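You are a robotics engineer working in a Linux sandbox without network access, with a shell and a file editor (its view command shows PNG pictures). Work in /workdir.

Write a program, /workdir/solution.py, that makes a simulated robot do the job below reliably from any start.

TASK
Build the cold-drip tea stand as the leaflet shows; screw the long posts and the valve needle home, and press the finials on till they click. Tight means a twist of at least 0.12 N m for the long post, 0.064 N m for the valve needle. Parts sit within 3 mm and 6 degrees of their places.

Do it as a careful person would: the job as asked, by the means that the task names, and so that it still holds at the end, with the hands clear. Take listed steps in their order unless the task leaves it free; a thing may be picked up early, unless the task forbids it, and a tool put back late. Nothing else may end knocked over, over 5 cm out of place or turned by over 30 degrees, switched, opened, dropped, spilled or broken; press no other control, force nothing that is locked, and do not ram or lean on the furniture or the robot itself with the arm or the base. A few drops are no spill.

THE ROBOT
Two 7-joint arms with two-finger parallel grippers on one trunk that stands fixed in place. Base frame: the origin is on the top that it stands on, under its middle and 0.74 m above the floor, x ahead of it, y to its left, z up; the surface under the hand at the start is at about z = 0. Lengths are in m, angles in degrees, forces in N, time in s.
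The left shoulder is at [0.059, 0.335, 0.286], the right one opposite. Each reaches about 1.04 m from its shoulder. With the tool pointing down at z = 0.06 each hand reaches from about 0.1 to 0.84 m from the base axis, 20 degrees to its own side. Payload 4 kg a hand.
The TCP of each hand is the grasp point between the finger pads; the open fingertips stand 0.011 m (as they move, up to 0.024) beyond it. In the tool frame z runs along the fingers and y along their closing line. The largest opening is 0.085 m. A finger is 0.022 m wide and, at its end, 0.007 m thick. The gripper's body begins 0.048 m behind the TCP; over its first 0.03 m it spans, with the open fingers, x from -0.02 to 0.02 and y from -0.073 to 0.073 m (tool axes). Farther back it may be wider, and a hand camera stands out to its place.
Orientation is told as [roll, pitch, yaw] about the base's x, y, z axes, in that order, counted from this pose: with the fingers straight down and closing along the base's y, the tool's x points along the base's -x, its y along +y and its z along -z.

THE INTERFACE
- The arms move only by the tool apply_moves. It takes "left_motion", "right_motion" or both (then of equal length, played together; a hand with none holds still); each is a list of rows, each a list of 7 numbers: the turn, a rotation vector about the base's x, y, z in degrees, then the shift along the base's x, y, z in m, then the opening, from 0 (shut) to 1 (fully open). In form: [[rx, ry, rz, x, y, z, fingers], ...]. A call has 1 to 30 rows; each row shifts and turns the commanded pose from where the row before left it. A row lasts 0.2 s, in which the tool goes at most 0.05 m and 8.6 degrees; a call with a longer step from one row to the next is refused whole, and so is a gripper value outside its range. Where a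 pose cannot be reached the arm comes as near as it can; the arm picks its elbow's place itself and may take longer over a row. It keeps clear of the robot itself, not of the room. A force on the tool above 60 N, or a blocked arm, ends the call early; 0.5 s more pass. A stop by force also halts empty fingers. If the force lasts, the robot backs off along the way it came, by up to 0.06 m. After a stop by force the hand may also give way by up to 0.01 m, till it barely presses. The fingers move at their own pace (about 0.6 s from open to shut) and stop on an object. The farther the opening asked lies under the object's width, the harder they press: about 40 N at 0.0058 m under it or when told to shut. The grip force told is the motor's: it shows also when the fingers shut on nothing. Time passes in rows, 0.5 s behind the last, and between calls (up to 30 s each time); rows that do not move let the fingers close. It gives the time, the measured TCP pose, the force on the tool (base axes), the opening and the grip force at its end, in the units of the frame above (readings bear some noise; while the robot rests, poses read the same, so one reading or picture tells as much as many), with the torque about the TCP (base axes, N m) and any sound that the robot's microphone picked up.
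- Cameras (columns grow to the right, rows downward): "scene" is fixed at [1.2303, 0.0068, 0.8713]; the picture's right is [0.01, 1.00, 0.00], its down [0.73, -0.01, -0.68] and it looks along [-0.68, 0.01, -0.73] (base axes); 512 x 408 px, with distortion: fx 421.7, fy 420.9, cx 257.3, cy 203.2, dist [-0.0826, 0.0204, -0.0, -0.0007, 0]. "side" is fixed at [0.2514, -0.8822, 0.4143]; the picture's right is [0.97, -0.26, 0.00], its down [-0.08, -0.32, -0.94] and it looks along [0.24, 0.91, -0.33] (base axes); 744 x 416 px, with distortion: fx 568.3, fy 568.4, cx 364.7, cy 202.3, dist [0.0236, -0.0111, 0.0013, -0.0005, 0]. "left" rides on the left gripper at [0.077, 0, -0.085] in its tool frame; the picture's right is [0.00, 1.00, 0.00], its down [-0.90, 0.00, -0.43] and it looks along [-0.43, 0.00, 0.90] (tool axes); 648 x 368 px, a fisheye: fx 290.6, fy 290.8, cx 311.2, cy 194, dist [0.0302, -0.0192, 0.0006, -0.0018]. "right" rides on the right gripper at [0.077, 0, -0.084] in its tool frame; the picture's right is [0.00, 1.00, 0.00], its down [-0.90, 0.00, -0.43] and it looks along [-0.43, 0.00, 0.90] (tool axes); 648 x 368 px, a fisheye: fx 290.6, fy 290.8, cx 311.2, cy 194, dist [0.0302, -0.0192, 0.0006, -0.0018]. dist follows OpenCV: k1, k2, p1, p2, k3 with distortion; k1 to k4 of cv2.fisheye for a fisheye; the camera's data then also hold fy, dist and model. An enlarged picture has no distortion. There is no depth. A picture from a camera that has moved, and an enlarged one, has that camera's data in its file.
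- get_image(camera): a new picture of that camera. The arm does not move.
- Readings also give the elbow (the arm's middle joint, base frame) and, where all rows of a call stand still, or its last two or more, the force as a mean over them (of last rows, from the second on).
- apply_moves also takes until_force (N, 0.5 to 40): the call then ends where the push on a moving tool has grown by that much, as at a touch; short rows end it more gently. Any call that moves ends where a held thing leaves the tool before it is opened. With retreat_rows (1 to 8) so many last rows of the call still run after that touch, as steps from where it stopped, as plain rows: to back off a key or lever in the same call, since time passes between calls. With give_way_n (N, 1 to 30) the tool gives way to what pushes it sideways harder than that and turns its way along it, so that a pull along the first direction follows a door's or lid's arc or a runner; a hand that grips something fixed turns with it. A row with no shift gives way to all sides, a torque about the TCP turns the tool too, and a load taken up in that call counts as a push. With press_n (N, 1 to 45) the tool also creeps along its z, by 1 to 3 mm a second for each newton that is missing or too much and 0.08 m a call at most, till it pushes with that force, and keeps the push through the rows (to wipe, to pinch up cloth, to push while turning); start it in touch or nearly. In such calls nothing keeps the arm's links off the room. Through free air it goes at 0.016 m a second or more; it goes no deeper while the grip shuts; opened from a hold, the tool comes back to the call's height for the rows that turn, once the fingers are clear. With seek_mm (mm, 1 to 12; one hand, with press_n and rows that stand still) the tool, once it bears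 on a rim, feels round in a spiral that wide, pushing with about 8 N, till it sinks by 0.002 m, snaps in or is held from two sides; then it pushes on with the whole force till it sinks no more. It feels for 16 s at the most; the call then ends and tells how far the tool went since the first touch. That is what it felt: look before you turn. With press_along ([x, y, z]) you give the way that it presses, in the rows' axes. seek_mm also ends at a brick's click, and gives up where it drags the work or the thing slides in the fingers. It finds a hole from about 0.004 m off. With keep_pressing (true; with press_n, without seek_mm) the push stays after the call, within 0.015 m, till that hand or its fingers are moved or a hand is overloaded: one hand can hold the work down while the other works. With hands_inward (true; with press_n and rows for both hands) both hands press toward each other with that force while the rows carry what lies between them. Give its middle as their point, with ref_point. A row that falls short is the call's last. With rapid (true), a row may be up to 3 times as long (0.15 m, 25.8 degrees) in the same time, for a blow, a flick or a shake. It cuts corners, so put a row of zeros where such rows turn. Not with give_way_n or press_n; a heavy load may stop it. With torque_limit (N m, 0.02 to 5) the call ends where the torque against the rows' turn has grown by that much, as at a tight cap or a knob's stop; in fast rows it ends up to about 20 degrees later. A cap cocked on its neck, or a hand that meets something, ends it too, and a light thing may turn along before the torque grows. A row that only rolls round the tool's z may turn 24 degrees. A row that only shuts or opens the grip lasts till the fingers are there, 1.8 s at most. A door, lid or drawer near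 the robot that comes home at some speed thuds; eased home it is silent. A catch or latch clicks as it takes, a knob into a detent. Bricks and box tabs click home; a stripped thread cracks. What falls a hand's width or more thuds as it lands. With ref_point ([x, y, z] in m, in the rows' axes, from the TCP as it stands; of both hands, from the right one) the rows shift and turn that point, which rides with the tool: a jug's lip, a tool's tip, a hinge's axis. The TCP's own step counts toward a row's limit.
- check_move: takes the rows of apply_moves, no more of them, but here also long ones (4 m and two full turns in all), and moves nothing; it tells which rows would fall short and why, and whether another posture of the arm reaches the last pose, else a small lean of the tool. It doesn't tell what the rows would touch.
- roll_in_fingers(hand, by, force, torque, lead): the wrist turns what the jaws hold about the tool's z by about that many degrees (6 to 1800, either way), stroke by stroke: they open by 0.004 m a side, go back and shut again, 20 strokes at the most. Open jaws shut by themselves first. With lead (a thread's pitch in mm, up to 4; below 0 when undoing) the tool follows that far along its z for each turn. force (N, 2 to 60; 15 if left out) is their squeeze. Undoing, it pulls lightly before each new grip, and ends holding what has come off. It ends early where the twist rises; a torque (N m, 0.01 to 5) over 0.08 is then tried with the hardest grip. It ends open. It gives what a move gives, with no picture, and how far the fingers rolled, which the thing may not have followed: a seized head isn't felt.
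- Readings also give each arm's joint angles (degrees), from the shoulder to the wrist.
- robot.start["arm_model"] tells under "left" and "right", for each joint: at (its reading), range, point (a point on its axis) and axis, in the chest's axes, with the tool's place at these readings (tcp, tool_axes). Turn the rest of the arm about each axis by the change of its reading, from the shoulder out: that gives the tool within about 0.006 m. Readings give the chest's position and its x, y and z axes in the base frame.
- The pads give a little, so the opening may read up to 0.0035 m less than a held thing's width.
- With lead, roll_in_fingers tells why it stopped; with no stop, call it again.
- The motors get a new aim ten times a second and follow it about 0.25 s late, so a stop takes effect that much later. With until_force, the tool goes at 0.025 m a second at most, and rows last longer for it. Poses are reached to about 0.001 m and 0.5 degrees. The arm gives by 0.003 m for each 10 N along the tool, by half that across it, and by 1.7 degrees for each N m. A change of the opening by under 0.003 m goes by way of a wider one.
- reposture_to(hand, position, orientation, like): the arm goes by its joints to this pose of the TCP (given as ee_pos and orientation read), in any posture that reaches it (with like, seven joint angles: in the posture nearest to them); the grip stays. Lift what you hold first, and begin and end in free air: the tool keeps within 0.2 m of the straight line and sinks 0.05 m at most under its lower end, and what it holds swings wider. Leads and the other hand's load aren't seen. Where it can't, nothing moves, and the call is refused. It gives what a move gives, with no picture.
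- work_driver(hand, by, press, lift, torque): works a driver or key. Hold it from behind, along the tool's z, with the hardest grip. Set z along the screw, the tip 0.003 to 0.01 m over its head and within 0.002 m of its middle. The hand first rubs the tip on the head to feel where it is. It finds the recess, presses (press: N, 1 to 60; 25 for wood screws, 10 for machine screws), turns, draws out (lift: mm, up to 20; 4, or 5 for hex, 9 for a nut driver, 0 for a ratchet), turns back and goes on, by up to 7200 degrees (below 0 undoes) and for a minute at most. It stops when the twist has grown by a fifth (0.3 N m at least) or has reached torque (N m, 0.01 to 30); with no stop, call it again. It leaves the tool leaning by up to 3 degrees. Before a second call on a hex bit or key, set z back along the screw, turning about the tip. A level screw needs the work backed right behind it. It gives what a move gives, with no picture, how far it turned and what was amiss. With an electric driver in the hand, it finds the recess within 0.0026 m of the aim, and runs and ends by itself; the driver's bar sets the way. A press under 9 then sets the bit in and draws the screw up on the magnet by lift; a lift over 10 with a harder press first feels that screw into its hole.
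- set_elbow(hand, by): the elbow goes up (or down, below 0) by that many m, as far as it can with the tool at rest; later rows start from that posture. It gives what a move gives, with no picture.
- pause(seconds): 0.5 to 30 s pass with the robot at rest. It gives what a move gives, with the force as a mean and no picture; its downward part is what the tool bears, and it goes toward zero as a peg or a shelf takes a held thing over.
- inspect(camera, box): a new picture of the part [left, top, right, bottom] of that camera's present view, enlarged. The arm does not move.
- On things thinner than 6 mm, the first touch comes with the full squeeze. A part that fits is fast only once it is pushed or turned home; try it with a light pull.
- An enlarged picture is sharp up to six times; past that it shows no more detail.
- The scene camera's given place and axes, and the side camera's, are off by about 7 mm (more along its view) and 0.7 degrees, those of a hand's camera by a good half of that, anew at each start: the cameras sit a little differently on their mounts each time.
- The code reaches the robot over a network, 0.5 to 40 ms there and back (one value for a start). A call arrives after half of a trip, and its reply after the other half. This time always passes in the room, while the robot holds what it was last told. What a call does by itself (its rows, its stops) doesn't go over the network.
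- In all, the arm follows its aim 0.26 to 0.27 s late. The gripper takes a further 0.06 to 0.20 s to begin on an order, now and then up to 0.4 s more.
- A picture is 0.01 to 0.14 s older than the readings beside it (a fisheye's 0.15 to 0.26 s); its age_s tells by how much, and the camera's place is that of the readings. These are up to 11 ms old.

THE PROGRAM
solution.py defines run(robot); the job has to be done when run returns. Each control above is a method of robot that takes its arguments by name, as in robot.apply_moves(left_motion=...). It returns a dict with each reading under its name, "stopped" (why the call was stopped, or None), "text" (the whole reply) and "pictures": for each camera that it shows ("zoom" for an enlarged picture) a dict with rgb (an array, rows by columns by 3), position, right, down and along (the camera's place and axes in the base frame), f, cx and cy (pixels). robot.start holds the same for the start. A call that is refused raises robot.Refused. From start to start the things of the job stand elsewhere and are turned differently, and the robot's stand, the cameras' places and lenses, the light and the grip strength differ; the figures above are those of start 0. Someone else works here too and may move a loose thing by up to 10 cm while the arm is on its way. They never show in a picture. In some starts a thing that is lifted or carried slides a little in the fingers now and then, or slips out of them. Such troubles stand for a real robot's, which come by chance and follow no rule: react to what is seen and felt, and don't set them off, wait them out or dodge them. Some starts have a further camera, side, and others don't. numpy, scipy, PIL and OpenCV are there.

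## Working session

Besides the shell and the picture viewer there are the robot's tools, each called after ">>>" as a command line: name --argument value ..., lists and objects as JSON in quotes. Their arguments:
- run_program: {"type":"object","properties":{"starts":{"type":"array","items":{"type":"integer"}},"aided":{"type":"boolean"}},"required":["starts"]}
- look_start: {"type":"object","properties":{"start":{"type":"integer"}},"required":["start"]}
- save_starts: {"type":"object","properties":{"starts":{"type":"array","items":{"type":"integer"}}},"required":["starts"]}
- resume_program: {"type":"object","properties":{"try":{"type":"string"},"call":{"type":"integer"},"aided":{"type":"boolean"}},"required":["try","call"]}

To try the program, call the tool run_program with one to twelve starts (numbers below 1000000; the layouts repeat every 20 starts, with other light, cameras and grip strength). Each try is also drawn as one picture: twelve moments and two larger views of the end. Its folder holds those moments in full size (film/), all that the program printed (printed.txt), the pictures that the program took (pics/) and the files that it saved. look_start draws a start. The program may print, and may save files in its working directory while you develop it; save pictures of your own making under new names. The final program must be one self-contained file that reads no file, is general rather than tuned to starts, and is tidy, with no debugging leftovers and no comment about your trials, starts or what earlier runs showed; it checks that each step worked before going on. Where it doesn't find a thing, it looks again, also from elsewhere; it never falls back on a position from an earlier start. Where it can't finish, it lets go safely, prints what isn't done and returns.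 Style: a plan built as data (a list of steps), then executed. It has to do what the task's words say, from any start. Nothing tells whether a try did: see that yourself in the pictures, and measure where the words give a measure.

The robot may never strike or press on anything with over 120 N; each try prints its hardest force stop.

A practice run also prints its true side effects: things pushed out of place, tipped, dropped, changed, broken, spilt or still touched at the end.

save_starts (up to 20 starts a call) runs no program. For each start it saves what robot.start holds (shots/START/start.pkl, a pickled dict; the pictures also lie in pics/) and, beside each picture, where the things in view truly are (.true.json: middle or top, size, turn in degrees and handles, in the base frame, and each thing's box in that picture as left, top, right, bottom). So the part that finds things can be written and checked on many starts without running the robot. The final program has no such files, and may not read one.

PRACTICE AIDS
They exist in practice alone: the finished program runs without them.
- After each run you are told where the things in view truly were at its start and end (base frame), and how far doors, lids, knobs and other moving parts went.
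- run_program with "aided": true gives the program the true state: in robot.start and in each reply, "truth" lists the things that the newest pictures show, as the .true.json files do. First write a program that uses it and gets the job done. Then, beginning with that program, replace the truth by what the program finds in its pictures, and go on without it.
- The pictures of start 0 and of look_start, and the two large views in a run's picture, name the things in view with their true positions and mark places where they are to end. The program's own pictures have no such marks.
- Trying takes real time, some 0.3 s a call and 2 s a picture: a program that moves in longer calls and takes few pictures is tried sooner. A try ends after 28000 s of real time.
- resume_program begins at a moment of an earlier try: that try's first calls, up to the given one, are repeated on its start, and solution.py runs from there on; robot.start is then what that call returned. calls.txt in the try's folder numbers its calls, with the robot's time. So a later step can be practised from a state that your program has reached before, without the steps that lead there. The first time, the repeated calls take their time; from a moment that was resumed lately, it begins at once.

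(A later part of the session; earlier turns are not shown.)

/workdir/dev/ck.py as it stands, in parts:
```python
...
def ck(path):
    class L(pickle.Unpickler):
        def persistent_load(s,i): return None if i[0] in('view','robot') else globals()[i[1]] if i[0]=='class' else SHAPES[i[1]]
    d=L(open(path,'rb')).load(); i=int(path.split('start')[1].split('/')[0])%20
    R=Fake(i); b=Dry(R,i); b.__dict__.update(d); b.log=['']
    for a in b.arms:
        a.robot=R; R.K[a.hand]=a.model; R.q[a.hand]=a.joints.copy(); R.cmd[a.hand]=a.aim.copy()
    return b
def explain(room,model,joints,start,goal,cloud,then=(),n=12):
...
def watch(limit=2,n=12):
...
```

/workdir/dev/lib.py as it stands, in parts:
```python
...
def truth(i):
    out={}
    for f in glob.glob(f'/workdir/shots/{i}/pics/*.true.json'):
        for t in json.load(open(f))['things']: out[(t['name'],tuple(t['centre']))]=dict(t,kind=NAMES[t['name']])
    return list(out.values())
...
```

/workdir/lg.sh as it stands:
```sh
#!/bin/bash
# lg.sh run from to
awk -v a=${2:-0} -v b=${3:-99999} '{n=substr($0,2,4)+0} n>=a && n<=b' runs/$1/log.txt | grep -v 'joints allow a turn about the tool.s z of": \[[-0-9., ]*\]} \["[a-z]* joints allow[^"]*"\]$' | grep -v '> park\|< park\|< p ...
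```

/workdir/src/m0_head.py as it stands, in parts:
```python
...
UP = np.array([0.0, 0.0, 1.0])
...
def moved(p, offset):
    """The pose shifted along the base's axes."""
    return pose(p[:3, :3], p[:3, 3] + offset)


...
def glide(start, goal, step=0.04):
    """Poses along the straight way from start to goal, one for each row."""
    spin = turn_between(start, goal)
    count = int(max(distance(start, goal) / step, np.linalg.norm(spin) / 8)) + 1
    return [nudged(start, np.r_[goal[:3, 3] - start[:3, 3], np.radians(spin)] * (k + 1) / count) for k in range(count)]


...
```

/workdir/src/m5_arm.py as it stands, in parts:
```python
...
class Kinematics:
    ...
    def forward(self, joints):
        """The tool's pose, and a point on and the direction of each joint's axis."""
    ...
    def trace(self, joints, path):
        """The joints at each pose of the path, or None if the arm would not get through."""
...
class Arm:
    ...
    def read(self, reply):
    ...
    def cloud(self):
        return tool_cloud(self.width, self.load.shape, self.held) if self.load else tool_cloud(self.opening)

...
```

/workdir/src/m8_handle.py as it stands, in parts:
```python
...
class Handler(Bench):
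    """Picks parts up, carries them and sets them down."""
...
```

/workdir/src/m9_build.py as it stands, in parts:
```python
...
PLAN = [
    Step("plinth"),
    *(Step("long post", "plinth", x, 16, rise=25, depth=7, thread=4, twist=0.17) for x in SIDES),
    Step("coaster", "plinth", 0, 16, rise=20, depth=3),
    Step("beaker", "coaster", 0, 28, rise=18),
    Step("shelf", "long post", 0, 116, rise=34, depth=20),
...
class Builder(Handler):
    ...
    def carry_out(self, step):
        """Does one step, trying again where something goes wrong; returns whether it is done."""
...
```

```bash
cd /workdir; ls runs/020_start163 | head -40; sed -n 1,12p runs/020_start163/calls.txt | cut -c1-200; cat dev/lib.py; ls dev; cat dev/t33.py | head -40
```

```text
calls.txt
ck01_67.pkl
ck02_117.pkl
ck03_168.pkl
ck04_193.pkl
ck05_211.pkl
ck06_229.pkl
ck07_257.pkl
ck08_275.pkl
ck09_293.pkl
ck10_313.pkl
ck11_334.pkl
ck12_352.pkl
ck13_380.pkl
ck14_409.pkl
ck15_427.pkl
ck16_484.pkl
ck17_504.pkl
film
film.png
log.txt
pics
printed.txt
solution.py
texts.txt
views.pkl
1 1.8 s apply_moves
2 2.7 s apply_moves
3 2.8 s check_move
4 8.6 s apply_moves
5 10.5 s reposture_to
6 10.8 s check_move
7 16.6 s apply_moves
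8 16.6 s inspect
9 16.6 s check_move
10 18.6 s apply_moves
11 18.6 s inspect
12 18.7 s check_move
import pickle,glob,json,sys,os
for f in sorted(glob.glob('/workdir/src/m*.py')): exec(compile(open(f).read(),f,'exec'))
np.set_printoptions(precision=4,suppress=True,linewidth=170)
def draw(view,items,scale=1):
    im=cv2.resize(view.image.astype(np.uint8)[:,:,::-1],None,fx=scale,fy=scale,interpolation=cv2.INTER_CUBIC).copy()
    for shape,place in items:
        uv=edges_in_view(view,shape,place).pixel
        for p in uv: cv2.circle(im,tuple(np.round(((p+.5)*scale-.5)*16).astype(int)),12,(255,0,255),-1,cv2.LINE_AA,4)
    return im
def grid(ims,cols,w,out):
    ims=[cv2.resize(i,(w,int(i.shape[0]*w/i.shape[1])),interpolation=cv2.INTER_AREA) for i in ims]
    h=max(i.shape[0] for i in ims)
    ims=[np.vstack([i,np.zeros((h-i.shape[0],w,3),np.uint8)]) for i in ims]
    while len(ims)%cols: ims.append(ims[0]*0)
    cv2.imwrite(out,np.vstack([np.hstack(ims[k:k+cols]) for k in range(0,len(ims),cols)]))
def survey(i):
    return pickle.load(open(sorted(glob.glob(f'/workdir/runs/01[12]_start{i}/survey.pkl'))[0],'rb'))
def ray(v,uv):
    d=np.r_[(np.array(uv)-v.centre)/v.focal,1]; return v.eye,unit(v.pose[:3,:3]@d)
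def tri(obs):
    A=np.zeros((3,3));b=np.zeros(3)
    for v,uv in obs:
        o,d=ray(v,uv); M=np.eye(3)-np.outer(d,d); A+=M; b+=M@o
    return np.linalg.solve(A,b)
def onplane(v,uv,z):
    o,d=ray(v,uv); return o+d*(z-o[2])/d[2]
NAMES={'stand plinth':'plinth','cork coaster':'coaster','white beaker':'beaker','stand shelf':'shelf','short post':'short post','green dripper':'dripper','leaf strainer':'strainer','red spreader':'spreader','water tank':'tank','tank lid':'lid','long post':'long post','brass finial':'finial'}
def truth(i):
    out={}
    for f in glob.glob(f'/workdir/shots/{i}/pics/*.true.json'):
        for t in json.load(open(f))['things']: out[(t['name'],tuple(t['centre']))]=dict(t,kind=NAMES[t['name']])
    return list(out.values())
def views_of(i,cams=None):
    cams=cams or {h:Camera() for h in HANDS}; out=[]
    for z in survey(i)['views'][:12]:
        T=z['tool'][z['hand']] if isinstance(z['tool'],dict) else z['tool']
        v=View(z,cams[z['hand']],T,0.085); v.hand=z['hand']; v.tag=z['tag']; out.append(v)
    for h in HANDS: cams[h].mat_colour=mat_colour([v for v in out if v.hand==h and v.tag=='survey'])
    return cams,out
def calibrated(i):
    M=pickle.load(open('/workdir/dev/mounts.pkl','rb'))[i]
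    return views_of(i,{h:Camera(M[h]) for h in HANDS})
PAL={"mat":(90,60,30),"table":(60,90,90),"floor":(0,50,50),"white":(255,255,255),"black":(0,0,0),"steel":(140,140,140),"glass":(255,220,0),"wood":(120,190,240),"glossy wood":(220,200,255),"shaded wood":(40,100,180),"dark wood":(160,0,160),"brass":(0,255,255),"green":(0,200,0),"leaves":(120,255,160),"red":(0,0,255),"orange":(0,140,255)}
def classmap(v):
    return sum(v.colours[k][...,None]/255*np.array(c) for k,c in PAL.items()).clip(0,255).astype(np.uint8)
def run_views(run):
    out={}; f=open(f'/workdir/runs/{run}/views.pkl','rb')
    while True:
        try: d=pickle.load(f)
        except EOFError: break
        out[d['n']]=d
    g=sorted(glob.glob(f'/workdir/runs/{run}/pics/*_zoom.png'),key=lambda f:int(os.path.basename(f).split('_')[0]))
    if len(g)!=len(out): print('pics',len(g),'views',len(out))
    for d,f in zip(list(out.values())[::-1],g[::-1]): d['file']=f
    return out
def load_view(run,d):
    rgb=cv2.imread(d['file'])[:,:,::-1]; G=d['given']
    v=View(dict(rgb=rgb,f=d['f'],cx=d['c'][0],cy=d['c'][1],right=G[:3,0],down=G[:3,1],along=G[:3,2],position=G[:3,3]),Camera(d['mount'],d['mat']),d['tool'],d['width']); v.d=d; v.n=d['n']
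    return v
base.py
base2.py
c2.py
cal1.py
ck.py
cmd.py
cmd2.py
e1.py
e2.py
e3.py
e4.py
e_needle.py
ed.py
fake.py
harness.py
leaflets.pkl
lib.py
meas.py
mkscene.py
mounts.pkl
mounts0.pkl
scenes.pkl
studies.py
sv.py
t1.py
t2.py
t20.py
t21.py
t22.py
t23.py
t24.py
t25.py
t26.py
t27.py
t28.py
t29.py
t3.py
t30.py
t31.py
t32.py
t33.py
t34.py
t35.py
t36.py
t37.py
t38.py
t39.py
t4.py
t40.py
t41.py
t42.py
why.py
why2.py
why3.py
why4.py
x1.py
x_study.py
# tracking error: commanded (sum of rows) against measured, per arm
import sys,re,numpy as np
np.set_printoptions(precision=1,suppress=True)
for run in sys.argv[1:]:
    cmd={}; out={'L':[],'R':[]}
    for l in open(f'/workdir/runs/{run}/log.txt'):
        m=re.match(r'\[ *(\d+) +[\d.]+\] +(apply|repos) (\w) n(\d+) d\[(.*?)\] (.*?)-> \[(.*?)\]',l)
        if not m: continue
        h=m[3]; d=np.array(m[5].split(),float); p=np.array(m[7].split(),float)
        if h not in cmd or 'STOP' in l or 'press_n' in l or m[2]=='repos': cmd[h]=p; continue
        cmd[h]=cmd[h]+d
        if np.linalg.norm(d)>1 and 'until' not in l: out[h].append((int(m[1]),p-cmd[h]))
    for h in 'LR':
        e=np.array([x for _,x in out[h]]); 
        if len(e)<2: continue
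        n=np.linalg.norm(e,axis=1); s=np.linalg.norm(np.diff(e,axis=0),axis=1)
        print(run,h,len(e),'median %.1f p90 %.1f max %.1f | step median %.1f p90 %.1f max %.1f'%(np.median(n),np.percentile(n,90),n.max(),np.median(s),np.percentile(s,90),s.max()),[ (k,x.round(1).tolist()) for k,x in out[h] if np.linalg.norm(x)>3.2][:4])
```

```bash
cd /workdir; W=230 ./lg.sh 020_start162 405 425 | head -60;  W=230 ./lg.sh 020_start168 476 492 | head -50
```

```text
[ 406 756.9] apply L n30 d[-162.7 24.3 -57.1] -> [433.6 56.6 230.4] [-17.8 4.1 79.5] w33.9 g0 F[-0.2 0.2 0.2] Tz0.02 
[ 407 760.0] apply L n13 d[ 110.5 -105.5 -24.5] -> [543. -47.1 206.9] [ 0.1 -24.7 2.5] w33.9 g0 F[ 0.7 -1.1 0.6] Tz0.01 
[ 408 760.0] look left [585. -46. 20.] r54 dist270 f1380
[ 408 760.0] < study = None cpu4.6
[ 408 760.0] found finial(584.1,-45.2,10.0 h-0.0)s0.77 tilt0
[ 408 760.0] < choose_grasp [finial(584.1,-45.2,10.0 h-0.0)s0.77] list7 list24 0.022 = [left,finial(584.1,-45.2,10.0 h-0.0)s0.77,Grasp(t-10 o40 held(2.7,0.0,29.4 z=(-0.174,0.000,-0.985) h180.0))] cpu4.7
[ 408 760.0] > pick left finial(584.1,-45.2,10.0 h-0.0)s0.77 Grasp(t-10 o40 held(2.7,0.0,29.4 z=(-0.174,0.000,-0.985) h180.0))
[ 410 773.0] apply L n17 d[ 39.3 0.7 -99.9] -> [583.3 -46.6 106.4] [ 0.1 -9.9 52.4] w40.1 g0 F[ 0. 0.1 -0.2] Tz-0.02 
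[ 411 773.0] look left [584. -45. 20.] r34 dist177 f1506
[ 411 773.0] fit confirm q0.90 d [0.2 0.5 0. ] rot [-0. -0. -0.]
[ 411 773.0] < confirm left finial(584.1,-45.2,10.0 h-0.0)s0.77 = True
[ 412 774.6] apply L n5 d[ 0.2 -0.5 -25. ] {'until_force': 4.0} -> [583.3 -47.7 81.9] [ 0.1 -9.9 52.4] w40.1 g0 F[-0.1 -0.2 1. ] Tz-0.04 
[ 413 777.0] apply L n9 d[ -0.2 0.1 -41.4] {'until_force': 4.0} -> [583.1 -47.9 39.8] [ 0. -9.8 52.4] w40.1 g0 F[-0.3 -0.3 0.3] Tz0.02 
[ 414 778.3] apply L n2 d[0. 0. 0.] -> [583.1 -47.8 39.8] [ 0. -9.8 52.4] w21.5 g21 F[0.3 0.1 0.4] Tz0.00 
[ 415 780.5] apply L n8 d[-7.1 7.1 65. ] -> [576. -42. 104.8] [ 0. -9.8 52.4] w21.5 g20 F[ 0.4 0.1 -0.4] Tz0.00 
[ 415 780.5] > insert job(st0 m0 t0)
[ 415 780.5] < hover TROUBLE there is no way to its place
[ 415 780.5] < insert TROUBLE there is no way to its place
[ 415 780.5] SAY finial: there is no way to its place
[ 415 780.5] > insert job(st0 m1 t0)
[ 415 780.5] < hover TROUBLE there is no way to its place
[ 415 780.5] < insert TROUBLE there is no way to its place
[ 415 780.5] SAY finial: there is no way to its place
[ 415 780.5] > put_back left
[ 416 780.5] > set_down left list192
[ 418 795.6] apply L n17 d[-129.2 72. -24.7] -> [447.7 30.9 82.9] [ 0.1 -9.7 44.6] w21.5 g20 F[-0.5 -0.5 -0.8] Tz0.00 
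[ 419 795.6] look left [420. 5. 40.] r110 dist120 f324
[ 419 795.6] fit trial q0.99 d [0.4 0.3 0.5] rot [ 0.1 -0.1 -0. ]
[ 419 795.6] held (2.1,0.2,29.4 z=(-0.168,0.000,-0.986) h179.8)
[ 419 795.6] < hover left list192 0.040 = [(420.0,5.0,10.0 h45.0),view419]
[ 420 798.0] apply L n9 d[-28.6 -28.6 -0.5] {'until_force': 4.0} -> [418. 2.4 80.9] [ 0.1 -9.7 44.6] w21.5 g21 F[-0.1 -0.2 -1.1] Tz-0.01 
[ 421 799.9] apply L n7 d[ 0. 0. -32.] {'until_force': 4.0} -> [417.9 3.1 47.7] [-0.1 -9.3 44.7] w21.5 g21 F[-0.5 -0.2 -0.7] Tz-0.01 
[ 422 801.9] apply L n11 d[ 0. 0. -20.] {'until_force': np.float64(4.1)} -> [418.4 2.2 39.9] [-0.1 -9.3 44.7] w21.5 g20 F[-1.2 -0.1 0.8] Tz0.00 STOP  7 (left hand)
[ 423 802.8] apply L n2 d[ 0.3 -0.6 -0.1] -> [419.5 1.9 39.7] [-0.1 -9.3 44.7] w34.3 g0 F[-0.4 -0.2 -0.9] Tz-0.02 
[ 424 805.0] apply L n8 d[ 0. 0. 65.2] -> [417.5 1.3 103.9] [-0.1 -9.3 44.7] w34.3 g0 F[ 0.4 0.5 -1.4] Tz-0.02 
[ 424 805.0] < set_down = None cpu1.0
[ 424 805.0] < put_back = None cpu2.0
[ 424 805.0] > fetch job(st0 m2 t0)
[ 424 805.0] > study finial(420.3,4.4,10.0 h45.0)s0.77
[ 476 870.3] apply L n2 d[ 2.2 -38.8 5. ] -> [494.5 64.8 387.4] [ 0. 0. -84.2] w29.7 g0 F[-0.9 -0.3 0.2] Tz-0.01 
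[ 477 870.3] look left [490. 104. 313.] r110 dist159 f403
[ 477 870.3] fit measure_stand q0.75 d [ 0.4 -1. -0. ] rot [-0. -0. -0.1]
[ 477 870.3] fit measure_seat q0.88 d [ 0.2 -0.6 0. ] rot [ 0. 0. -0.]
[ 477 870.3] < measure_seat job(st4 m0 t1078) view477 (489.9,103.9,223.0 h84.4) = (491.5,102.0,220.0 h84.3)
[ 477 870.3] fit check_fit q0.95 d [0.5 0.3 0.1] rot [ 0.4 -0.4 0. ]
[ 477 870.3] < check_fit = None
[ 477 870.3] < carry_out = True cpu2.1
[ 477 870.3] > carry_out lid@0,266
[ 477 870.3] > fetch job(st0 m0 t0)
[ 477 870.3] < choose_grasp [lid(656.7,239.4,10.0 h0.1)s0.58] list7 list24 0.046 = [left,lid(656.7,239.4,10.0 h0.1)s0.58,Grasp(t0 o74 held(0.0,0.0,29.7 z=(0.000,0.000,-1.000) h180.0))]
[ 477 870.3] > pick left lid(656.7,239.4,10.0 h0.1)s0.58 Grasp(t0 o74 held(0.0,0.0,29.7 z=(0.000,0.000,-1.000) h180.0))
[ 479 875.4] apply L n17 d[ 162.6 175.3 -283.3] -> [659.1 237.9 102.6] [ -0.1 -0.1 -90.8] w74.4 g0 F[ 1.6 -0.3 1.4] Tz0.02 
[ 480 875.4] look left [657. 239. 18.] r49 dist180 f1197
[ 480 875.4] fit confirm q0.69 d [0. 0.8 0. ] rot [-0. -0. 0.]
[ 480 875.4] < confirm left lid(656.7,239.4,10.0 h0.1)s0.58 = True
[ 481 877.2] apply L n6 d[ -3. -3.2 -25. ] {'until_force': 4.0} -> [655.3 236.3 77.5] [ -0.2 -0.1 -90.7] w74.4 g0 F[ 0.2 0.2 -0.6] Tz0.01 
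[ 482 879.3] apply L n8 d[ -1. -0. -38.7] {'until_force': 4.0} -> [653.1 235.4 41.4] [ -0.2 -0.1 -90.7] w74.4 g0 F[-0.2 0.3 -0.4] Tz0.01 
[ 483 881.2] apply L n2 d[0. 0. 0.] -> [653.2 235.3 41.8] [ -0.2 -0.1 -90.7] w55.6 g29 F[-0.2 -1. -0.5] Tz0.01 
[ 484 884.1] apply L n12 d[-70. -0.2 65. ] -> [584.2 236.1 105.2] [ -0.2 -0.1 -90.7] w55.6 g29 F[ 0.2 0.5 -0.3] Tz-0.02 
[ 484 884.1] > insert job(st0 m0 t0)
[ 484 884.1] < hover TROUBLE there is no way to its place
[ 484 884.1] < insert TROUBLE there is no way to its place
[ 484 884.1] SAY lid: there is no way to its place
[ 484 884.1] > insert job(st0 m1 t0)
[ 484 884.1] < hover TROUBLE there is no way to its place
[ 484 884.1] < insert TROUBLE there is no way to its place
[ 484 884.1] SAY lid: there is no way to its place
[ 484 884.1] > put_back left
[ 486 906.7] apply L n3 d[69.5 -0.8 2.1] -> [654.5 235.2 105.4] [ -0.2 -0.1 -90.7] w55.6 g29 F[-0.5 0.1 -0.6] Tz0.01 
[ 487 909.6] apply L n12 d[ 0. 0. -57.] {'until_force': 4.0} -> [653.8 234.3 50.2] [ -0.1 -0.1 -90.7] w55.6 g29 F[ 0.1 -0.3 0.1] Tz0.02 
[ 488 911.6] apply L n10 d[ 0. 0. -20.] {'until_force': np.float64(3.6)} -> [652.6 234.6 41.8] [ -0.1 -0.1 -90.7] w55.6 g29 F[-0.5 0.4 0.2] Tz0.03 STOP  7 (left hand)
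[ 489 913.1] apply L n2 d[-0.6 -0.7 0. ] -> [652.6 234.6 41.8] [ -0.1 -0.1 -90.7] w67.6 g0 F[-0.7 0.2 -0.3] Tz0.02 
[ 490 915.2] apply L n8 d[ 0. 0. 65.] -> [652.2 236.1 107.6] [ -0.1 -0.1 -90.7] w67.6 g0 F[ 0.8 -0.1 0.9] Tz-0.04 
[ 490 915.2] < put_back = None cpu9.4
[ 490 915.2] > fetch job(st0 m2 t0)
[ 490 915.2] > study lid(653.1,236.3,10.0 h-90.3)s0.58
[ 492 916.4] apply L n3 d[ 0.1 -38.3 26.5] -> [650.9 196.9 133.4] [ 0. 0. -90.8] w67.6 g0 F[-0.5 0.5 0.6] Tz-0.01 
```

```bash
cd /workdir; cat dev/ck.py; cat dev/why4.py; cat runs/020_start178/texts.txt | grep -n "joint angles" | tail -4; grep -n "^377" -A22 runs/020_start178/texts.txt | cut -c1-250; ls runs/020_start178 runs/020_start162 runs/020_start168 | grep ck
```

```text
# load a checkpoint offline: b = ck('runs/X/ckNN_n.pkl')
exec(open('/workdir/dev/fake.py').read().split("if __name__")[0])
def ck(path):
    class L(pickle.Unpickler):
        def persistent_load(s,i): return None if i[0] in('view','robot') else globals()[i[1]] if i[0]=='class' else SHAPES[i[1]]
    d=L(open(path,'rb')).load(); i=int(path.split('start')[1].split('/')[0])%20
    R=Fake(i); b=Dry(R,i); b.__dict__.update(d); b.log=['']
    for a in b.arms:
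        a.robot=R; R.K[a.hand]=a.model; R.q[a.hand]=a.joints.copy(); R.cmd[a.hand]=a.aim.copy()
    return b
def explain(room,model,joints,start,goal,cloud,then=(),n=12):
    cruise = CRUISE - min(np.min(cloud[:, :3] @ p[2, :3]) for p in (start, goal))
    ends = [min(room.clearance([p], cloud), default=room.FAR) - 2 * MM for p in (start, goal)]
    print('  route',np.degrees(joints).round(),start[:3,3],start[:3,2],'->',goal[:3,3],goal[:3,2],'ends',np.round(ends,4))
    for k,(spin,path) in enumerate(itertools.islice(ways(start,goal,cruise),n)):
        post=model.trace(joints,[*path,*then])
        if post is None:
            m=max(j for j in range(len(path)+len(then)) if model.trace(joints,[*path,*then][:j]) is not None)
            print('   ',k,round(spin),'stuck',m,'of',len(path),'+',len(then),np.degrees(([joints]+model.trace(joints,[*path,*then][:m]))[-1]).round()); continue
        points = np.array([apply(p, cloud[:, :3]) for p in [start,*path]]); safe=.015
        for end, gap in zip((points[0], points[-1]), ends): safe = np.minimum(safe, gap + 0.2 * np.linalg.norm(points - end, axis=2))
        bones = np.array([model.bones(j) for j in post[::2] + post[-1:]]); out=[]
        for th in room.things:
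            rr=Room([th]); g=list(rr.gaps(points,cloud[:,3]+safe)); gb=list(rr.gaps(bones,.055,extra=.04))
            if g and g[0]<0: out.append(f'{th.name} {g[0]*1000:.1f}')
            if gb and gb[0]<0: out.append(f'bone:{th.name} {gb[0]*1000:.1f}')
        print('   ',k,round(spin),out)
def watch(limit=2,n=12):
    _r=Room.route; cnt=[0]
    def route(s,model,joints,start,goal,cloud,then=(),accept=None):
        r=_r(s,model,joints,start,goal,cloud,then,accept)
        if not r:
            explain(s,model,joints,start,goal,cloud,then,n); cnt[0]+=1
            if cnt[0]>=limit: sys.exit()
        return r
    Room.route=route
exec(open('/workdir/dev/fake.py').read().split("if __name__")[0])
i,n=int(sys.argv[1]),int(sys.argv[2])
R=Fake(i); b=Dry(R,i)
for step in PLAN[:n]: assert b.carry_out(step)
_r=Room.route
cnt=[0]
def route(s,model,joints,start,goal,cloud,then=(),accept=None):
    t=time.time(); r=_r(s,model,joints,start,goal,cloud,then,accept)
    if not r and time.time()-t>.5:
        print('   no route',f'{time.time()-t:.1f}s',np.degrees(joints).round(),start[:3,3],start[:3,2],goal[:3,3],goal[:3,2],model.shoulder[1]>0,flush=True)
        cruise = CRUISE - min(np.min(cloud[:, :3] @ p[2, :3]) for p in (start, goal))
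        ends = [min(s.clearance([p], cloud), default=s.FAR) - 2 * MM for p in (start, goal)]
        print('ends',ends)
        for k,(spin,path) in enumerate(ways(start,goal,cruise)):
            post=model.trace(joints,[*path,*then])
            if post is None: print(k,round(spin),'stuck'); continue
            points = np.array([apply(p, cloud[:, :3]) for p in [start,*path]])
            safe=.015
            for end, gap in zip((points[0], points[-1]), ends):
                safe = np.minimum(safe, gap + 0.2 * np.linalg.norm(points - end, axis=2))
            bones = np.array([model.bones(j) for j in post[::2] + post[-1:]])
            out=[]
            for th in s.things:
                rr=Room([th]); g=list(rr.gaps(points,cloud[:,3]+safe)); gb=list(rr.gaps(bones,.055,extra=.04))
                if g and g[0]<0: out.append(f'{th.name} {g[0]*1000:.1f}')
                if gb and gb[0]<0: out.append(f'bone:{th.name} {gb[0]*1000:.1f}')
            print(k,round(spin),out)
            if k>25: break
        cnt[0]+=1
        if cnt[0]>1: sys.exit()
    return r
Room.route=route
b.carry_out(PLAN[n]); b.carry_out(PLAN[n+1]); print(b.log[-8:])
617:left_joint angles: [27.6, 32.4, 2.7, 83.1, -1.7, 64.7, -12.9]
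626:right_joint angles: [-9.1, 16.1, 10.6, 72.0, -2.7, 92.2, 2.1]
639:left_joint angles: [-4.2, 15.8, 18.3, 72.3, -4.9, 92.4, 5.0]
647:right_joint angles: [67.4, 65.5, -26.8, 107.2, 73.2, 95.8, 2.1]
632:377 clock: 690.5
633-left_ee_pos: [0.4715, 0.4544, 0.3945]
634-left_orientation: [0.0, 0.3, -163.3]
635-left_force: [0.1, 1.4, 0.4]
636-left_torque: [0.0, -0.01, 0.01]
637-left_grip_width: 0.0342
638-left_gripper_force: 0.2
639-left_joint angles: [-4.2, 15.8, 18.3, 72.3, -4.9, 92.4, 5.0]
640-left_elbow: [0.1762, 0.3406, 0.6922]
641-right_ee_pos: [0.3445, -0.0454, 0.0766]
642-right_orientation: [-0.4, -69.9, -29.1]
643-right_force: [-0.6, -0.5, 1.6]
644-right_torque: [-0.01, -0.03, -0.02]
645-right_grip_width: 0.0214
646-right_gripper_force: 40.7
647-right_joint angles: [67.4, 65.5, -26.8, 107.2, 73.2, 95.8, 2.1]
648-right_elbow: [0.2142, 0.0191, 0.4649]
649-right joints allow a turn about the tool's z of: [190.0, -170.0]
650-chest position: [0.0001, 0.0, 0.2858]
651-chest axes: [[1.0, 0.0, 0.0], [0.0, 1.0, 0.0], [0.0, 0.0, 1.0]]
652-stopped in row 6 (right hand): the force on the tool changed by as much as was asked; the commanded pose now lies on the row's line, as far along as the tool got 
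653-
ck01_78.pkl
ck02_128.pkl
ck03_181.pkl
ck04_214.pkl
ck05_233.pkl
ck06_254.pkl
ck07_274.pkl
ck08_292.pkl
ck09_310.pkl
ck10_329.pkl
ck11_348.pkl
ck12_368.pkl
ck13_398.pkl
ck14_451.pkl
ck15_469.pkl
ck16_526.pkl
ck17_557.pkl
ck01_67.pkl
ck02_117.pkl
ck03_170.pkl
ck04_191.pkl
ck05_209.pkl
ck06_232.pkl
ck07_252.pkl
ck08_270.pkl
ck09_288.pkl
ck10_310.pkl
ck11_329.pkl
ck12_350.pkl
ck13_381.pkl
ck14_413.pkl
ck15_431.pkl
ck16_477.pkl
ck17_518.pkl
ck01_67.pkl
ck02_117.pkl
ck03_170.pkl
ck04_188.pkl
ck05_247.pkl
ck06_277.pkl
ck07_295.pkl
ck08_313.pkl
ck09_331.pkl
ck10_350.pkl
```

```bash
cd /workdir; cat > dev/t43.py <<'P'
exec(open('/workdir/dev/ck.py').read())
b=ck('runs/020_start163/ck03_168.pkl'); a=b.arms[0]
print(np.degrees(a.joints).round(), a.aim[:3,3], b.arms[1].aim[:3,3])
room=b.room(a,others_home=False)
explain(room,a.model,a.joints,a.aim,a.home,a.cloud(),n=16)
print('178')
b=ck('runs/020_start178/ck10_350.pkl'); a=b.arms[1]
a.joints=np.radians([67.4, 65.5, -26.8, 107.2, 73.2, 95.8, 2.1]); a.aim=a.model.forward(a.joints)[0]; a.opening=.033
b.arms[0].joints=np.radians([-4.2, 15.8, 18.3, 72.3, -4.9, 92.4, 5.0])
for z in (.065,.25):
  up=glide(a.aim,moved(a.aim,UP*z),.01); j=a.model.trace(a.joints,up)[-1]
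  room=b.room(a,others_home=False)
  explain(room,a.model,j,up[-1],a.home,a.cloud(),n=16)
P
python3 dev/t43.py
```

```text
[ 97.  59. 102.  96. -58.  97. -77.] [ 0.3419 -0.0169  0.22  ] [ 0.4717 -0.4546  0.3918]
  route [ 97.  59. 102.  96. -58.  97. -77.] [ 0.3419 -0.0169  0.22  ] [ 0.0014 -0.002  -1.    ] -> [0.4715 0.4544 0.3917] [-0.0001 -0.     -1.    ] ends [0.1384 0.018 ]
    0 64 ['bone:mast -71.3']
    1 -296 stuck 4 of 38 + 0 [ 93.  60. 109.  99. -57. 102. -98.]
    2 64 ['bone:mast -71.8']
    3 -296 stuck 4 of 39 + 0 [ 93.  60. 109.  99. -57. 102. -98.]
    4 64 ['bone:mast -71.8']
    5 -296 stuck 4 of 39 + 0 [ 93.  60. 109.  99. -57. 101. -98.]
    6 64 ['bone:mast -71.8']
    7 -296 stuck 4 of 40 + 0 [ 93.  60. 109.  99. -57. 102. -98.]
    8 64 stuck 2 of 20 + 0 [103.  54. 108. 106. -51.  94. -64.]
    9 -296 stuck 2 of 41 + 0 [ 99.  59. 107. 101. -56.  99. -86.]
    10 64 ['bone:mast -50.3']
    11 -296 stuck 14 of 41 + 0 [  62.   63.  107.   72.  -68.  113. -158.]
    12 64 ['bone:mast -76.8']
    13 -296 stuck 6 of 40 + 0 [ 93.  59. 110.  97. -56. 103. -99.]
    14 64 ['bone:mast -71.8']
    15 -296 stuck 4 of 39 + 0 [ 93.  60. 109.  99. -57. 102. -98.]
178
  route [ 66.  57. -29. 109.  70.  98.   8.] [ 0.3446 -0.0454  0.1414] [ 0.8174 -0.4615 -0.3447] -> [ 0.4719 -0.4545  0.3918] [-0.0001  0.0001 -1.    ] ends [0.0081 0.018 ]
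    0 168 ['mast -24.2']
    1 -192 stuck 17 of 36 + 0 [ -3.   6. -58. 123.  53.  62. 148.]
    2 168 ['mast -24.2']
    3 -192 stuck 17 of 35 + 0 [-13.   8. -63. 126.  55.  57. 157.]
    4 168 ['mast -24.2']
    5 -192 stuck 18 of 38 + 0 [ -6.   6. -59. 124.  53.  59. 152.]
    6 168 ['mast -24.2']
    7 -192 stuck 17 of 36 + 0 [-14.   8. -64. 126.  55.  57. 158.]
    8 168 ['mast -1.0']
    9 -192 stuck 17 of 36 + 0 [ -1.  28. -51. 104.  66.  66. 163.]
    10 168 stuck 11 of 32 + 0 [ 55.  10. -42. 140.  44.  73. -33.]
    11 -192 stuck 14 of 36 + 0 [  2.  12. -93. 141.  46.  78. 101.]
    12 168 ['mast -24.2']
    13 -192 stuck 18 of 37 + 0 [ -1.   2. -53. 121.  49.  62. 155.]
    14 168 ['mast -24.2']
    15 -192 stuck 17 of 35 + 0 [-14.   6. -63. 125.  52.  57. 161.]
  route [ 62.  34. -35. 105.  66. 108.  32.] [ 0.3446 -0.0454  0.3264] [ 0.8174 -0.4615 -0.3447] -> [ 0.4719 -0.4545  0.3918] [-0.0001  0.0001 -1.    ] ends [0.0081 0.018 ]
    0 168 ['mast -24.2']
    1 -192 stuck 13 of 33 + 0 [ 11.  -1. -43. 114.  45.  68. 154.]
    2 168 ['mast -24.2']
    3 -192 stuck 15 of 35 + 0 [ 10.  -2. -42. 114.  43.  67. 161.]
    4 168 ['mast -24.2']
    5 -192 stuck 14 of 35 + 0 [  9.  -3. -41. 114.  43.  66. 163.]
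    6 168 ['mast -24.2']
    7 -192 stuck 15 of 36 + 0 [  9.  -3. -42. 114.  43.  67. 161.]
    8 168 ['mast -0.4']
    9 -192 stuck 15 of 36 + 0 [  5.  21. -49.  94.  59.  74. 161.]
    10 168 stuck 13 of 32 + 0 [ 48. -18. -26. 125.  34.  82.   4.]
    11 -192 stuck 14 of 36 + 0 [ 39. -18. -33. 125.  33.  80. 146.]
    12 168 ['mast -24.2']
    13 -192 stuck 13 of 33 + 0 [ 11.  -1. -43. 114.  45.  68. 154.]
    14 168 ['mast -24.2']
    15 -192 stuck 15 of 35 + 0 [ 10.  -2. -42. 114.  43.  67. 161.]
```

```bash
cd /workdir; cat > dev/t44.py <<'P'
# dry-run the step after a checkpoint with a given part pose; explain failing routes after the pick
exec(open('/workdir/dev/ck.py').read())
b=ck(sys.argv[1]); k=len(b.done)
_h=Handler.hover
def hover(s,*a):
    print('hover',np.degrees(a[0].joints).round(),a[0].aim[:3,3]); watch(3,14); return _h(s,*a)
Handler.hover=hover
print(b.carry_out(PLAN[k]),b.log)
P
python3 dev/t44.py runs/020_start168/ck16_477.pkl; python3 dev/t44.py runs/020_start162/ck13_398.pkl
```

```text
hover [ 38.  51.  54.  86. -43.  66. -66.] [0.5867 0.2393 0.1047]
True ['', 'lid:L<7/8>']
hover [ 24.  62. -45.  57.  50.  78.  67.] [ 0.5766 -0.0407  0.1045]
  route [ 24.  62. -45.  57.  50.  78.  67.] [ 0.5766 -0.0407  0.1045] [ 0.1141  0.1309 -0.9848] -> [0.5931 0.0748 0.2675] [ 0.1257  0.1198 -0.9848] ends [0.0106 0.0222]
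    0 5 ['short post -11.5', 'shelf -17.3']
    1 -355 stuck 35 of 48 + 3 [  34.   42.    0.   58.   10.   78. -156.]
    2 5 ['shelf -3.7', 'short post -19.0', 'shelf -18.3']
    3 -355 stuck 34 of 46 + 3 [  35.   42.    4.   60.    7.   76. -162.]
    4 5 ['short post -22.8', 'shelf -18.3']
    5 -355 stuck 36 of 49 + 3 [  34.   42.    2.   61.    9.   75. -158.]
    6 5 ['shelf -3.7', 'short post -22.8', 'shelf -18.3']
    7 -355 stuck 35 of 48 + 3 [  35.   42.    3.   61.    8.   75. -157.]
    8 5 ['short post -4.6', 'shelf -16.3']
    9 -355 stuck 34 of 48 + 3 [  45.   25.    5.   92.    9.   63. -162.]
    10 5 stuck 3 of 14 + 3 [ 28.  70. -44.  23.  51.  93.  89.]
    11 -355 stuck 9 of 48 + 3 [ 30.  70. -35.  18.  42.  94.  23.]
    12 5 ['short post -5.3', 'shelf -7.6']
    13 -355 stuck 37 of 50 + 3 [  32.   41.   -3.   56.   12.   81. -157.]
  route [ 24.  62. -45.  57.  50.  78.  67.] [ 0.5766 -0.0407  0.1045] [ 0.1141  0.1309 -0.9848] -> [0.5989 0.0668 0.2675] [ 0.1524  0.0832 -0.9848] ends [0.0106 0.022 ]
    0 20 ['short post -7.6', 'shelf -16.3']
    1 -340 stuck 35 of 46 + 3 [  33.   41.    0.   59.    9.   76. -157.]
    2 20 ['shelf -3.1', 'short post -18.0', 'shelf -18.3']
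    3 -340 stuck 34 of 45 + 3 [  34.   41.    2.   61.    8.   74. -156.]
    4 20 ['short post -18.5', 'shelf -18.3']
    5 -340 stuck 37 of 48 + 3 [  34.   41.    2.   62.    8.   73. -161.]
    6 20 ['shelf -3.1', 'short post -18.5', 'shelf -18.3']
    7 -340 stuck 36 of 47 + 3 [  35.   41.    4.   62.    7.   73. -161.]
    8 20 ['short post -6.2', 'shelf -18.2']
    9 -340 stuck 34 of 46 + 3 [  42.   25.    4.   91.    9.   61. -158.]
    10 20 stuck 3 of 14 + 3 [ 29.  70. -44.  22.  51.  93.  91.]
    11 -340 stuck 10 of 46 + 3 [ 33.  74. -34.   8.  43.  98.  17.]
    12 20 ['short post -2.7', 'shelf -7.6']
    13 -340 stuck 37 of 48 + 3 [  32.   40.   -3.   57.   11.   79. -157.]
  route [ 24.  62. -45.  57.  50.  78.  67.] [ 0.5766 -0.0407  0.1045] [ 0.1141  0.1309 -0.9848] -> [0.5854 0.0809 0.2675] [ 0.0904  0.1483 -0.9848] ends [0.0106 0.022 ]
    0 -10 ['short post -16.3', 'shelf -17.3']
    1 350 stuck 15 of 48 + 3 [ 18.  59. -61.  53.  58.  93. 162.]
    2 -10 ['shelf -4.1', 'short post -23.0', 'shelf -18.3']
    3 350 stuck 12 of 46 + 3 [ 17.  61. -61.  57.  59.  88. 158.]
    4 -10 ['short post -24.8', 'shelf -18.3']
    5 350 stuck 15 of 49 + 3 [ 17.  59. -61.  54.  58.  92. 162.]
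    6 -10 ['shelf -4.1', 'short post -24.8', 'shelf -18.3']
    7 350 stuck 12 of 48 + 3 [ 17.  61. -61.  57.  59.  88. 158.]
    8 -10 ['short post -2.3', 'shelf -16.3']
    9 350 stuck 16 of 48 + 3 [ 11.  52. -72.  86.  57.  86. 156.]
    10 -10 stuck 4 of 14 + 3 [ 31.  74. -43.   7.  52. 100.  95.]
    11 350 stuck 9 of 48 + 3 [ 28.  72. -52.  20.  58.  96. 156.]
    12 -10 ['short post -4.4', 'shelf -7.6']
    13 350 stuck 16 of 50 + 3 [ 20.  56. -60.  47.  55.  98. 158.]
```

```bash
cd /workdir; W=230 ./lg.sh 020_start168 491 521 | head -70; cat > dev/t45.py <<'P'
exec(open('/workdir/dev/ck.py').read())
b=ck('runs/020_start168/ck16_477.pkl'); k=len(b.done)
lid=[t for t in b.loose if t.name=='lid'][0]; lid.pose=moved(lid.pose,[-.003,-.003,0])
_h=Handler.hover
def hover(s,*a):
    print('hover',np.degrees(a[0].joints).round(),a[0].aim[:3,3]); watch(2,14); return _h(s,*a)
Handler.hover=hover
print(b.carry_out(PLAN[k]),b.log)
P
python3 dev/t45.py
```

```text
[ 492 916.4] apply L n3 d[ 0.1 -38.3 26.5] -> [650.9 196.9 133.4] [ 0. 0. -90.8] w67.6 g0 F[-0.5 0.5 0.6] Tz-0.01 
[ 493 916.4] look left [653. 236. 18.] r69 dist199 f850
[ 495 918.9] apply L n10 d[-11.1 51.9 15.2] -> [641.3 247.2 149.5] [ 0.2 -25.1 -46.1] w67.6 g0 F[-0.6 -0.2 0.2] Tz-0.01 
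[ 496 918.9] look left [653. 236. 18.] r69 dist209 f890
[ 498 925.6] apply L n30 d[ 7.1 -23.5 0. ] -> [648.2 223.3 149.6] [-14.9 -12.2 119.7] w67.6 g0 F[0.2 0.1 0.7] Tz0.00 
[ 499 927.5] apply L n7 d[ 1.4 -4.7 0. ] -> [649.4 219. 149.1] [ 0.2 -24.9 79. ] w67.6 g0 F[-0.4 -0.8 -0.2] Tz0.01 
[ 500 927.5] look left [653. 236. 18.] r69 dist210 f899
[ 500 927.5] < study = None
[ 500 927.5] found lid(653.0,237.3,10.0 h-0.1)s0.80 tilt0
[ 500 927.5] < choose_grasp [lid(653.0,237.3,10.0 h-0.1)s0.80] list7 list24 0.046 = [left,lid(653.0,237.3,10.0 h-0.1)s0.80,Grasp(t0 o74 held(0.0,0.0,29.7 z=(0.000,0.000,-1.000) h180.0))]
[ 500 927.5] > pick left lid(653.0,237.3,10.0 h-0.1)s0.80 Grasp(t0 o74 held(0.0,0.0,29.7 z=(0.000,0.000,-1.000) h180.0))
[ 502 930.2] apply L n5 d[ 2.9 17.3 -43.7] -> [652.5 236.5 105. ] [-0.2 0.1 85.2] w74.8 g0 F[ 0.6 0.1 -0.2] Tz-0.01 
[ 503 930.2] look left [653. 237. 18.] r49 dist184 f1221
[ 503 930.2] fit confirm q0.97 d [-0.4 -0.2 0. ] rot [ 0. -0. -0.]
[ 503 930.2] < confirm left lid(653.0,237.3,10.0 h-0.1)s0.80 = True
[ 504 932.0] apply L n6 d[ 0.6 2.8 -25. ] {'until_force': 4.0} -> [650.8 241. 81.2] [-0.2 0. 85.2] w74.8 g0 F[ 0.3 0.6 -0.2] Tz-0.05 
[ 505 934.3] apply L n9 d[ 1.6 -0.5 -40.9] {'until_force': 4.0} -> [653.1 238.9 39.6] [-0.2 0.1 85.1] w74.8 g0 F[0.2 0.1 0.4] Tz0.00 
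[ 506 935.6] apply L n2 d[0. 0. 0.] -> [653.3 239. 39.7] [-0.2 0.1 85.1] w55.3 g29 F[-0.2 0.1 0. ] Tz0.03 
[ 507 938.2] apply L n10 d[-60. -0.1 65. ] -> [592.7 238.2 105. ] [-0.2 0. 85.1] w55.3 g29 F[-0.1 -0.5 0. ] Tz0.02 
[ 507 938.2] > insert job(st0 m0 t0)
[ 509 941.1] apply L n11 d[-99.4 -98.4 246.9] -> [493.3 138.9 353. ] [-0.3 0.1 84.3] w55.3 g29 F[-0.1 -0.6 -0.9] Tz-0.04 
[ 510 941.1] look left [490. 103. 307.] r110 dist132 f333
[ 510 941.1] fit trial q0.78 d [ 0.3 -0.5 -0. ] rot [ 0.1 -0.1 -0. ]
[ 510 941.1] held (-0.7,-0.9,29.7 z=(0.003,-0.002,-1.000) h179.9)
[ 510 941.1] < hover left list24 0.046 = [(490.3,102.9,276.0 h84.3),view510]
[ 510 941.1] fit measure_stand q0.62 d [ 1. -0.1 -0. ] rot [ 0. -0. 0.1]
[ 510 941.1] fit <genexpr> q0.24 d [ 0.7 -0.7 -0. ] rot [0. 0. 0.3]
[ 510 941.1] fit <genexpr> q0.24 d [-0.9 -0.3 0. ] rot [0. 0. 0.]
[ 510 941.1] fit <genexpr> q0.69 d [ 1.1 0.9 -0. ] rot [-0. -0. 0.2]
[ 510 941.1] fit <genexpr> q0.31 d [ 0.9 0.4 -0. ] rot [-0. -0. -0.8]
[ 510 941.1] fit <genexpr> q0.20 d [0.2 0.3 0. ] rot [-0. 0. -1.4]
[ 510 941.1] fit measure_seat q0.83 d [0.4 0.7 0. ] rot [-0. 0. 0.]
[ 510 941.1] < measure_seat job(st0 m1 t0) view510 (494.4,139.4,323.3 z=(-0.004,-0.001,1.000) h84.4) = (492.7,103.3,276.0 h84.4) cpu1.8
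[ 511 945.1] apply L n8 d[ -2.4 -38.8 0. ] {'until_force': 4.0} -> [491.2 101.6 351.6] [-0.3 0.1 84.3] w55.3 g28 F[ 0.6 0.2 -1.2] Tz0.00 
[ 512 947.1] apply L n7 d[ 0.5 1.2 -34.9] {'until_force': 4.0} -> [492.7 103.7 315.6] [-0.1 0.2 84.2] w55.3 g28 F[0.7 0.8 0.1] Tz0.01 
[ 513 949.3] apply L n8 d[ -0.6 -0.5 -14.4] {'until_force': 4.0} -> [491.4 103.1 305.9] [-0.2 0.2 84.2] w55.3 g28 F[-0.3 0.9 0.2] Tz-0.02 STOP  8 (left hand)
[ 513 949.3] < insert = None cpu2.1
[ 513 949.3] > check_fit job(st2 m0 t0)
[ 514 950.3] apply L n2 d[-0.5 0.1 -0.1] -> [490.8 102.8 305. ] [-0.2 0.2 84.2] w67.2 g0 F[-0.1 -0.4 0.5] Tz-0.04 
[ 515 952.2] apply L n7 d[ 0. 0. 57.5] -> [491.5 102.6 363.8] [-0.2 0.2 84.2] w67.2 g0 F[ 0.3 -1.1 -0.4] Tz-0.01 
[ 517 953.4] apply L n3 d[ 4.5 39.8 5. ] -> [495.8 143.2 367.2] [ 0.1 0. 84.2] w67.2 g0 F[0.3 0.7 0.9] Tz0.00 
[ 518 953.4] look left [491. 103. 292.] r110 dist159 f403
[ 518 953.4] fit measure_stand q0.51 d [-1. 0.4 0. ] rot [0. 0. 0.]
[ 518 953.4] fit <genexpr> q0.20 d [-0. 0.7 0. ] rot [-0. -0. 0.6]
[ 518 953.4] fit <genexpr> q0.29 d [-1.1 0.4 0. ] rot [0. 0. 1.9]
[ 518 953.4] fit <genexpr> q0.65 d [-0.9 -0.3 0. ] rot [0. 0. 0.1]
[ 518 953.4] fit <genexpr> q0.30 d [1.1 0.3 0. ] rot [-0. -0. -1.8]
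[ 518 953.4] fit <genexpr> q0.13 d [ 0.4 0.1 -0. ] rot [-0. -0. -0.7]
[ 518 953.4] fit measure_seat q0.38 d [-0. 0.1 0. ] rot [-0. -0. 0.]
[ 518 953.4] < measure_seat job(st2 m0 t0) view518 (491.3,102.8,276.0 h84.4) = (491.3,103.0,276.0 h84.4) cpu1.7
[ 518 953.4] fit check_fit q0.93 d [0.5 0.6 0.7] rot [ 1.5 0.3 -0. ]
[ 518 953.4] < check_fit = None cpu1.8
[ 518 953.4] < carry_out = True cpu27.7
[ 518 953.4] SAY The stand is built.
[ 518 953.4] > finish 
[ 520 958.8] apply L n16 d[-23.3 311.6 24.3] -> [472.1 453.7 391.8] [ 0.2 0. -163.3] w67.2 g0 F[-0.5 1.4 -0.4] Tz0.00 
[ 521 961.4] repos L n1 d[0 0 0] -> [471.9 454.6 392.1] [ 0.1 0.1 -163. ] w67.2 g0 F[ 0.2 0. -0.6] Tz-0.01 
[ 521 961.4] < finish = None
hover [ 39.  51.  54.  86. -43.  66. -66.] [0.5837 0.2363 0.1047]
  route [ 39.  51.  54.  86. -43.  66. -66.] [0.5837 0.2363 0.1047] [ 0. -0. -1.] -> [0.4863 0.0631 0.3517] [-0. -0. -1.] ends [0.0124 0.0154]
    0 5 ['short post -2.6', 'shelf -16.3', 'finial -13.2', 'tank -16.8', 'needle -18.5']
    1 -355 stuck 15 of 48 + 4 [  53.   51.   81.   80.  -50.   89. -161.]
    2 5 ['shelf -9.3', 'short post -25.8', 'shelf -18.3', 'finial -21.4', 'tank -18.5', 'needle -23.8']
    3 -355 stuck 12 of 46 + 4 [  53.   54.   77.   85.  -53.   82. -157.]
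    4 5 ['short post -7.9', 'shelf -17.3', 'finial -12.9', 'tank -18.3', 'needle -22.5']
    5 -355 stuck 15 of 49 + 4 [  53.   52.   80.   81.  -51.   88. -161.]
    6 5 ['shelf -9.3', 'short post -25.8', 'shelf -18.3', 'finial -21.4', 'tank -18.8', 'needle -22.5']
    7 -355 stuck 12 of 48 + 4 [  53.   54.   77.   85.  -53.   82. -157.]
    8 5 ['shelf -8.3']
    9 -355 stuck 10 of 48 + 4 [  41.   61.   68.   58.  -55.   88. -155.]
    10 5 ['short post -21.3', 'shelf -21.3', 'finial -18.0', 'tank -4.6', 'needle -17.9']
    11 -355 stuck 16 of 48 + 4 [  67.   47.   94.  113.  -49.   78. -160.]
    12 5 ['shelf -2.9', 'tank -12.2', 'needle -19.8']
    13 -355 stuck 16 of 50 + 4 [  52.   48.   80.   75.  -47.   93. -156.]
  route [ 39.  51.  54.  86. -43.  66. -66.] [0.5837 0.2363 0.1047] [ 0. -0. -1.] -> [0.4762 0.0655 0.3517] [-0. -0. -1.] ends [0.0124 0.0156]
    0 20 ['short post -5.9', 'shelf -16.3', 'finial -15.8', 'tank -16.8', 'needle -22.8']
    1 -340 stuck 15 of 46 + 4 [  54.   51.   81.   81.  -50.   89. -161.]
    2 20 ['shelf -11.6', 'short post -23.3', 'shelf -18.3', 'finial -21.3', 'tank -16.8', 'needle -19.0']
    3 -340 stuck 12 of 44 + 4 [  54.   54.   78.   86.  -53.   83. -159.]
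    4 20 ['short post -11.6', 'shelf -16.3', 'finial -18.1', 'tank -18.3', 'needle -17.8']
    5 -340 stuck 15 of 47 + 4 [  54.   51.   80.   82.  -51.   88. -161.]
    6 20 ['shelf -11.6', 'short post -23.3', 'shelf -18.3', 'finial -21.6', 'tank -18.8', 'needle -18.4']
    7 -340 stuck 12 of 45 + 4 [  54.   54.   78.   86.  -53.   83. -159.]
    8 20 ['shelf -9.9', 'needle -3.4']
    9 -340 stuck 10 of 45 + 4 [  42.   62.   68.   56.  -55.   89. -159.]
    10 20 ['short post -18.5', 'shelf -21.3', 'finial -14.7', 'tank -3.3', 'needle -11.5']
    11 -340 stuck 15 of 45 + 4 [  66.   46.   94.  113.  -48.   77. -156.]
    12 20 ['shelf -2.9', 'tank -12.2', 'needle -22.8']
    13 -340 stuck 16 of 48 + 4 [  52.   48.   81.   75.  -47.   93. -156.]
```

```bash
cd /workdir; ls shots/7/pics runs | grep -v "^0[01][0-9]_" | head -30; ls runs | grep -E "start(7|107|127|147)$"; python3 - <<'P'
exec(open('/workdir/dev/lib.py').read())
for t in truth(7): print(t['name'],t['centre'],t.get('yaw'),t.get('tilt'))
import cv2
a=cv2.imread('shots/7/pics/000_scene.png'); cv2.imwrite('pics/s7.png',cv2.resize(a,None,fx=2,fy=2,interpolation=cv2.INTER_CUBIC))
P
cat dev/mkscene.py
```

```text
runs:
020_start160
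020_start162
020_start163
020_start166
020_start168
020_start172
020_start174
020_start176
020_start177
020_start178

shots/7/pics:
011_start7
017_start107
018_start127
019_start147
stand plinth [0.702, 0.019, 0.024] 41.0 0
cork coaster [0.585, -0.161, 0.016] 134.0 21
white beaker [0.42, 0.086, 0.042] -15.0 0
stand shelf [0.371, -0.18, 0.025] 45.0 0
short post [0.583, 0.068, 0.054] 100.0 0
stand shelf [0.433, -0.243, 0.025] 45.0 0
short post [0.375, -0.045, 0.054] 117.0 0
green dripper [0.624, 0.402, 0.025] -161.0 0
leaf strainer [0.75, 0.365, 0.023] -108.0 0
red spreader [0.592, 0.237, 0.022] 20.0 0
water tank [0.669, 0.197, 0.048] 126.0 0
tank lid [0.831, 0.258, 0.014] -161.0 14
long post [0.202, -0.131, 0.07] 45.0 0
brass finial [0.121, -0.173, 0.01] -88.0 0
long post [0.251, -0.081, 0.07] 45.0 0
brass finial [0.109, -0.109, 0.01] 34.0 0
# stores the scenes of all layouts for the offline planner test
exec(open('/workdir/dev/lib.py').read())
out={}
for i in range(20):
    cams,V=calibrated(i); V=V[:6]; T=Table(V); L=find_leaflet(V)
    S=Search(V,T,*WORK_AREA); S.claim(L.shape,L.pose); N=S.find('needle')[0]
    parts=[('needle',N)]
    for t in truth(i):
        sh=SHAPES[t['kind']]; R=turn('z',t['yaw']); c=np.array(t['centre'])
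        if t['tilt']>3:
            S=Search(V,T,c[:2]-.02,c[:2]+.02,0.002); best=None
            for az in range(0,360,10):
                P=shift(*c)@turn('z',az)@turn('y',t['tilt'])@shift(*-sh.middle)
                P2=best_shift(sh,V,P,np.eye(3),0.003,steps=3)
                q=np.mean([fit_pose(sh,[v],P2,[1,1,1,2,2,2],spreads=(1.2,.8))[1] for v in V])*np.sqrt(colour_fit(sh,V,P))
                if best is None or q>best[0]: best=(q,P,az)
            P=best[1]; print(i,t['kind'],t['tilt'],'az',best[2],round(best[0],2),flush=True)
        else: P=shift(*c)@R@shift(*-sh.middle)
        parts.append((t['kind'],P))
    out[i]=dict(table={k:v for k,v in T.__dict__.items() if k!='things'},leaflet=L.pose,parts=parts)
pickle.dump(out,open('dev/scenes.pkl','wb'))
```

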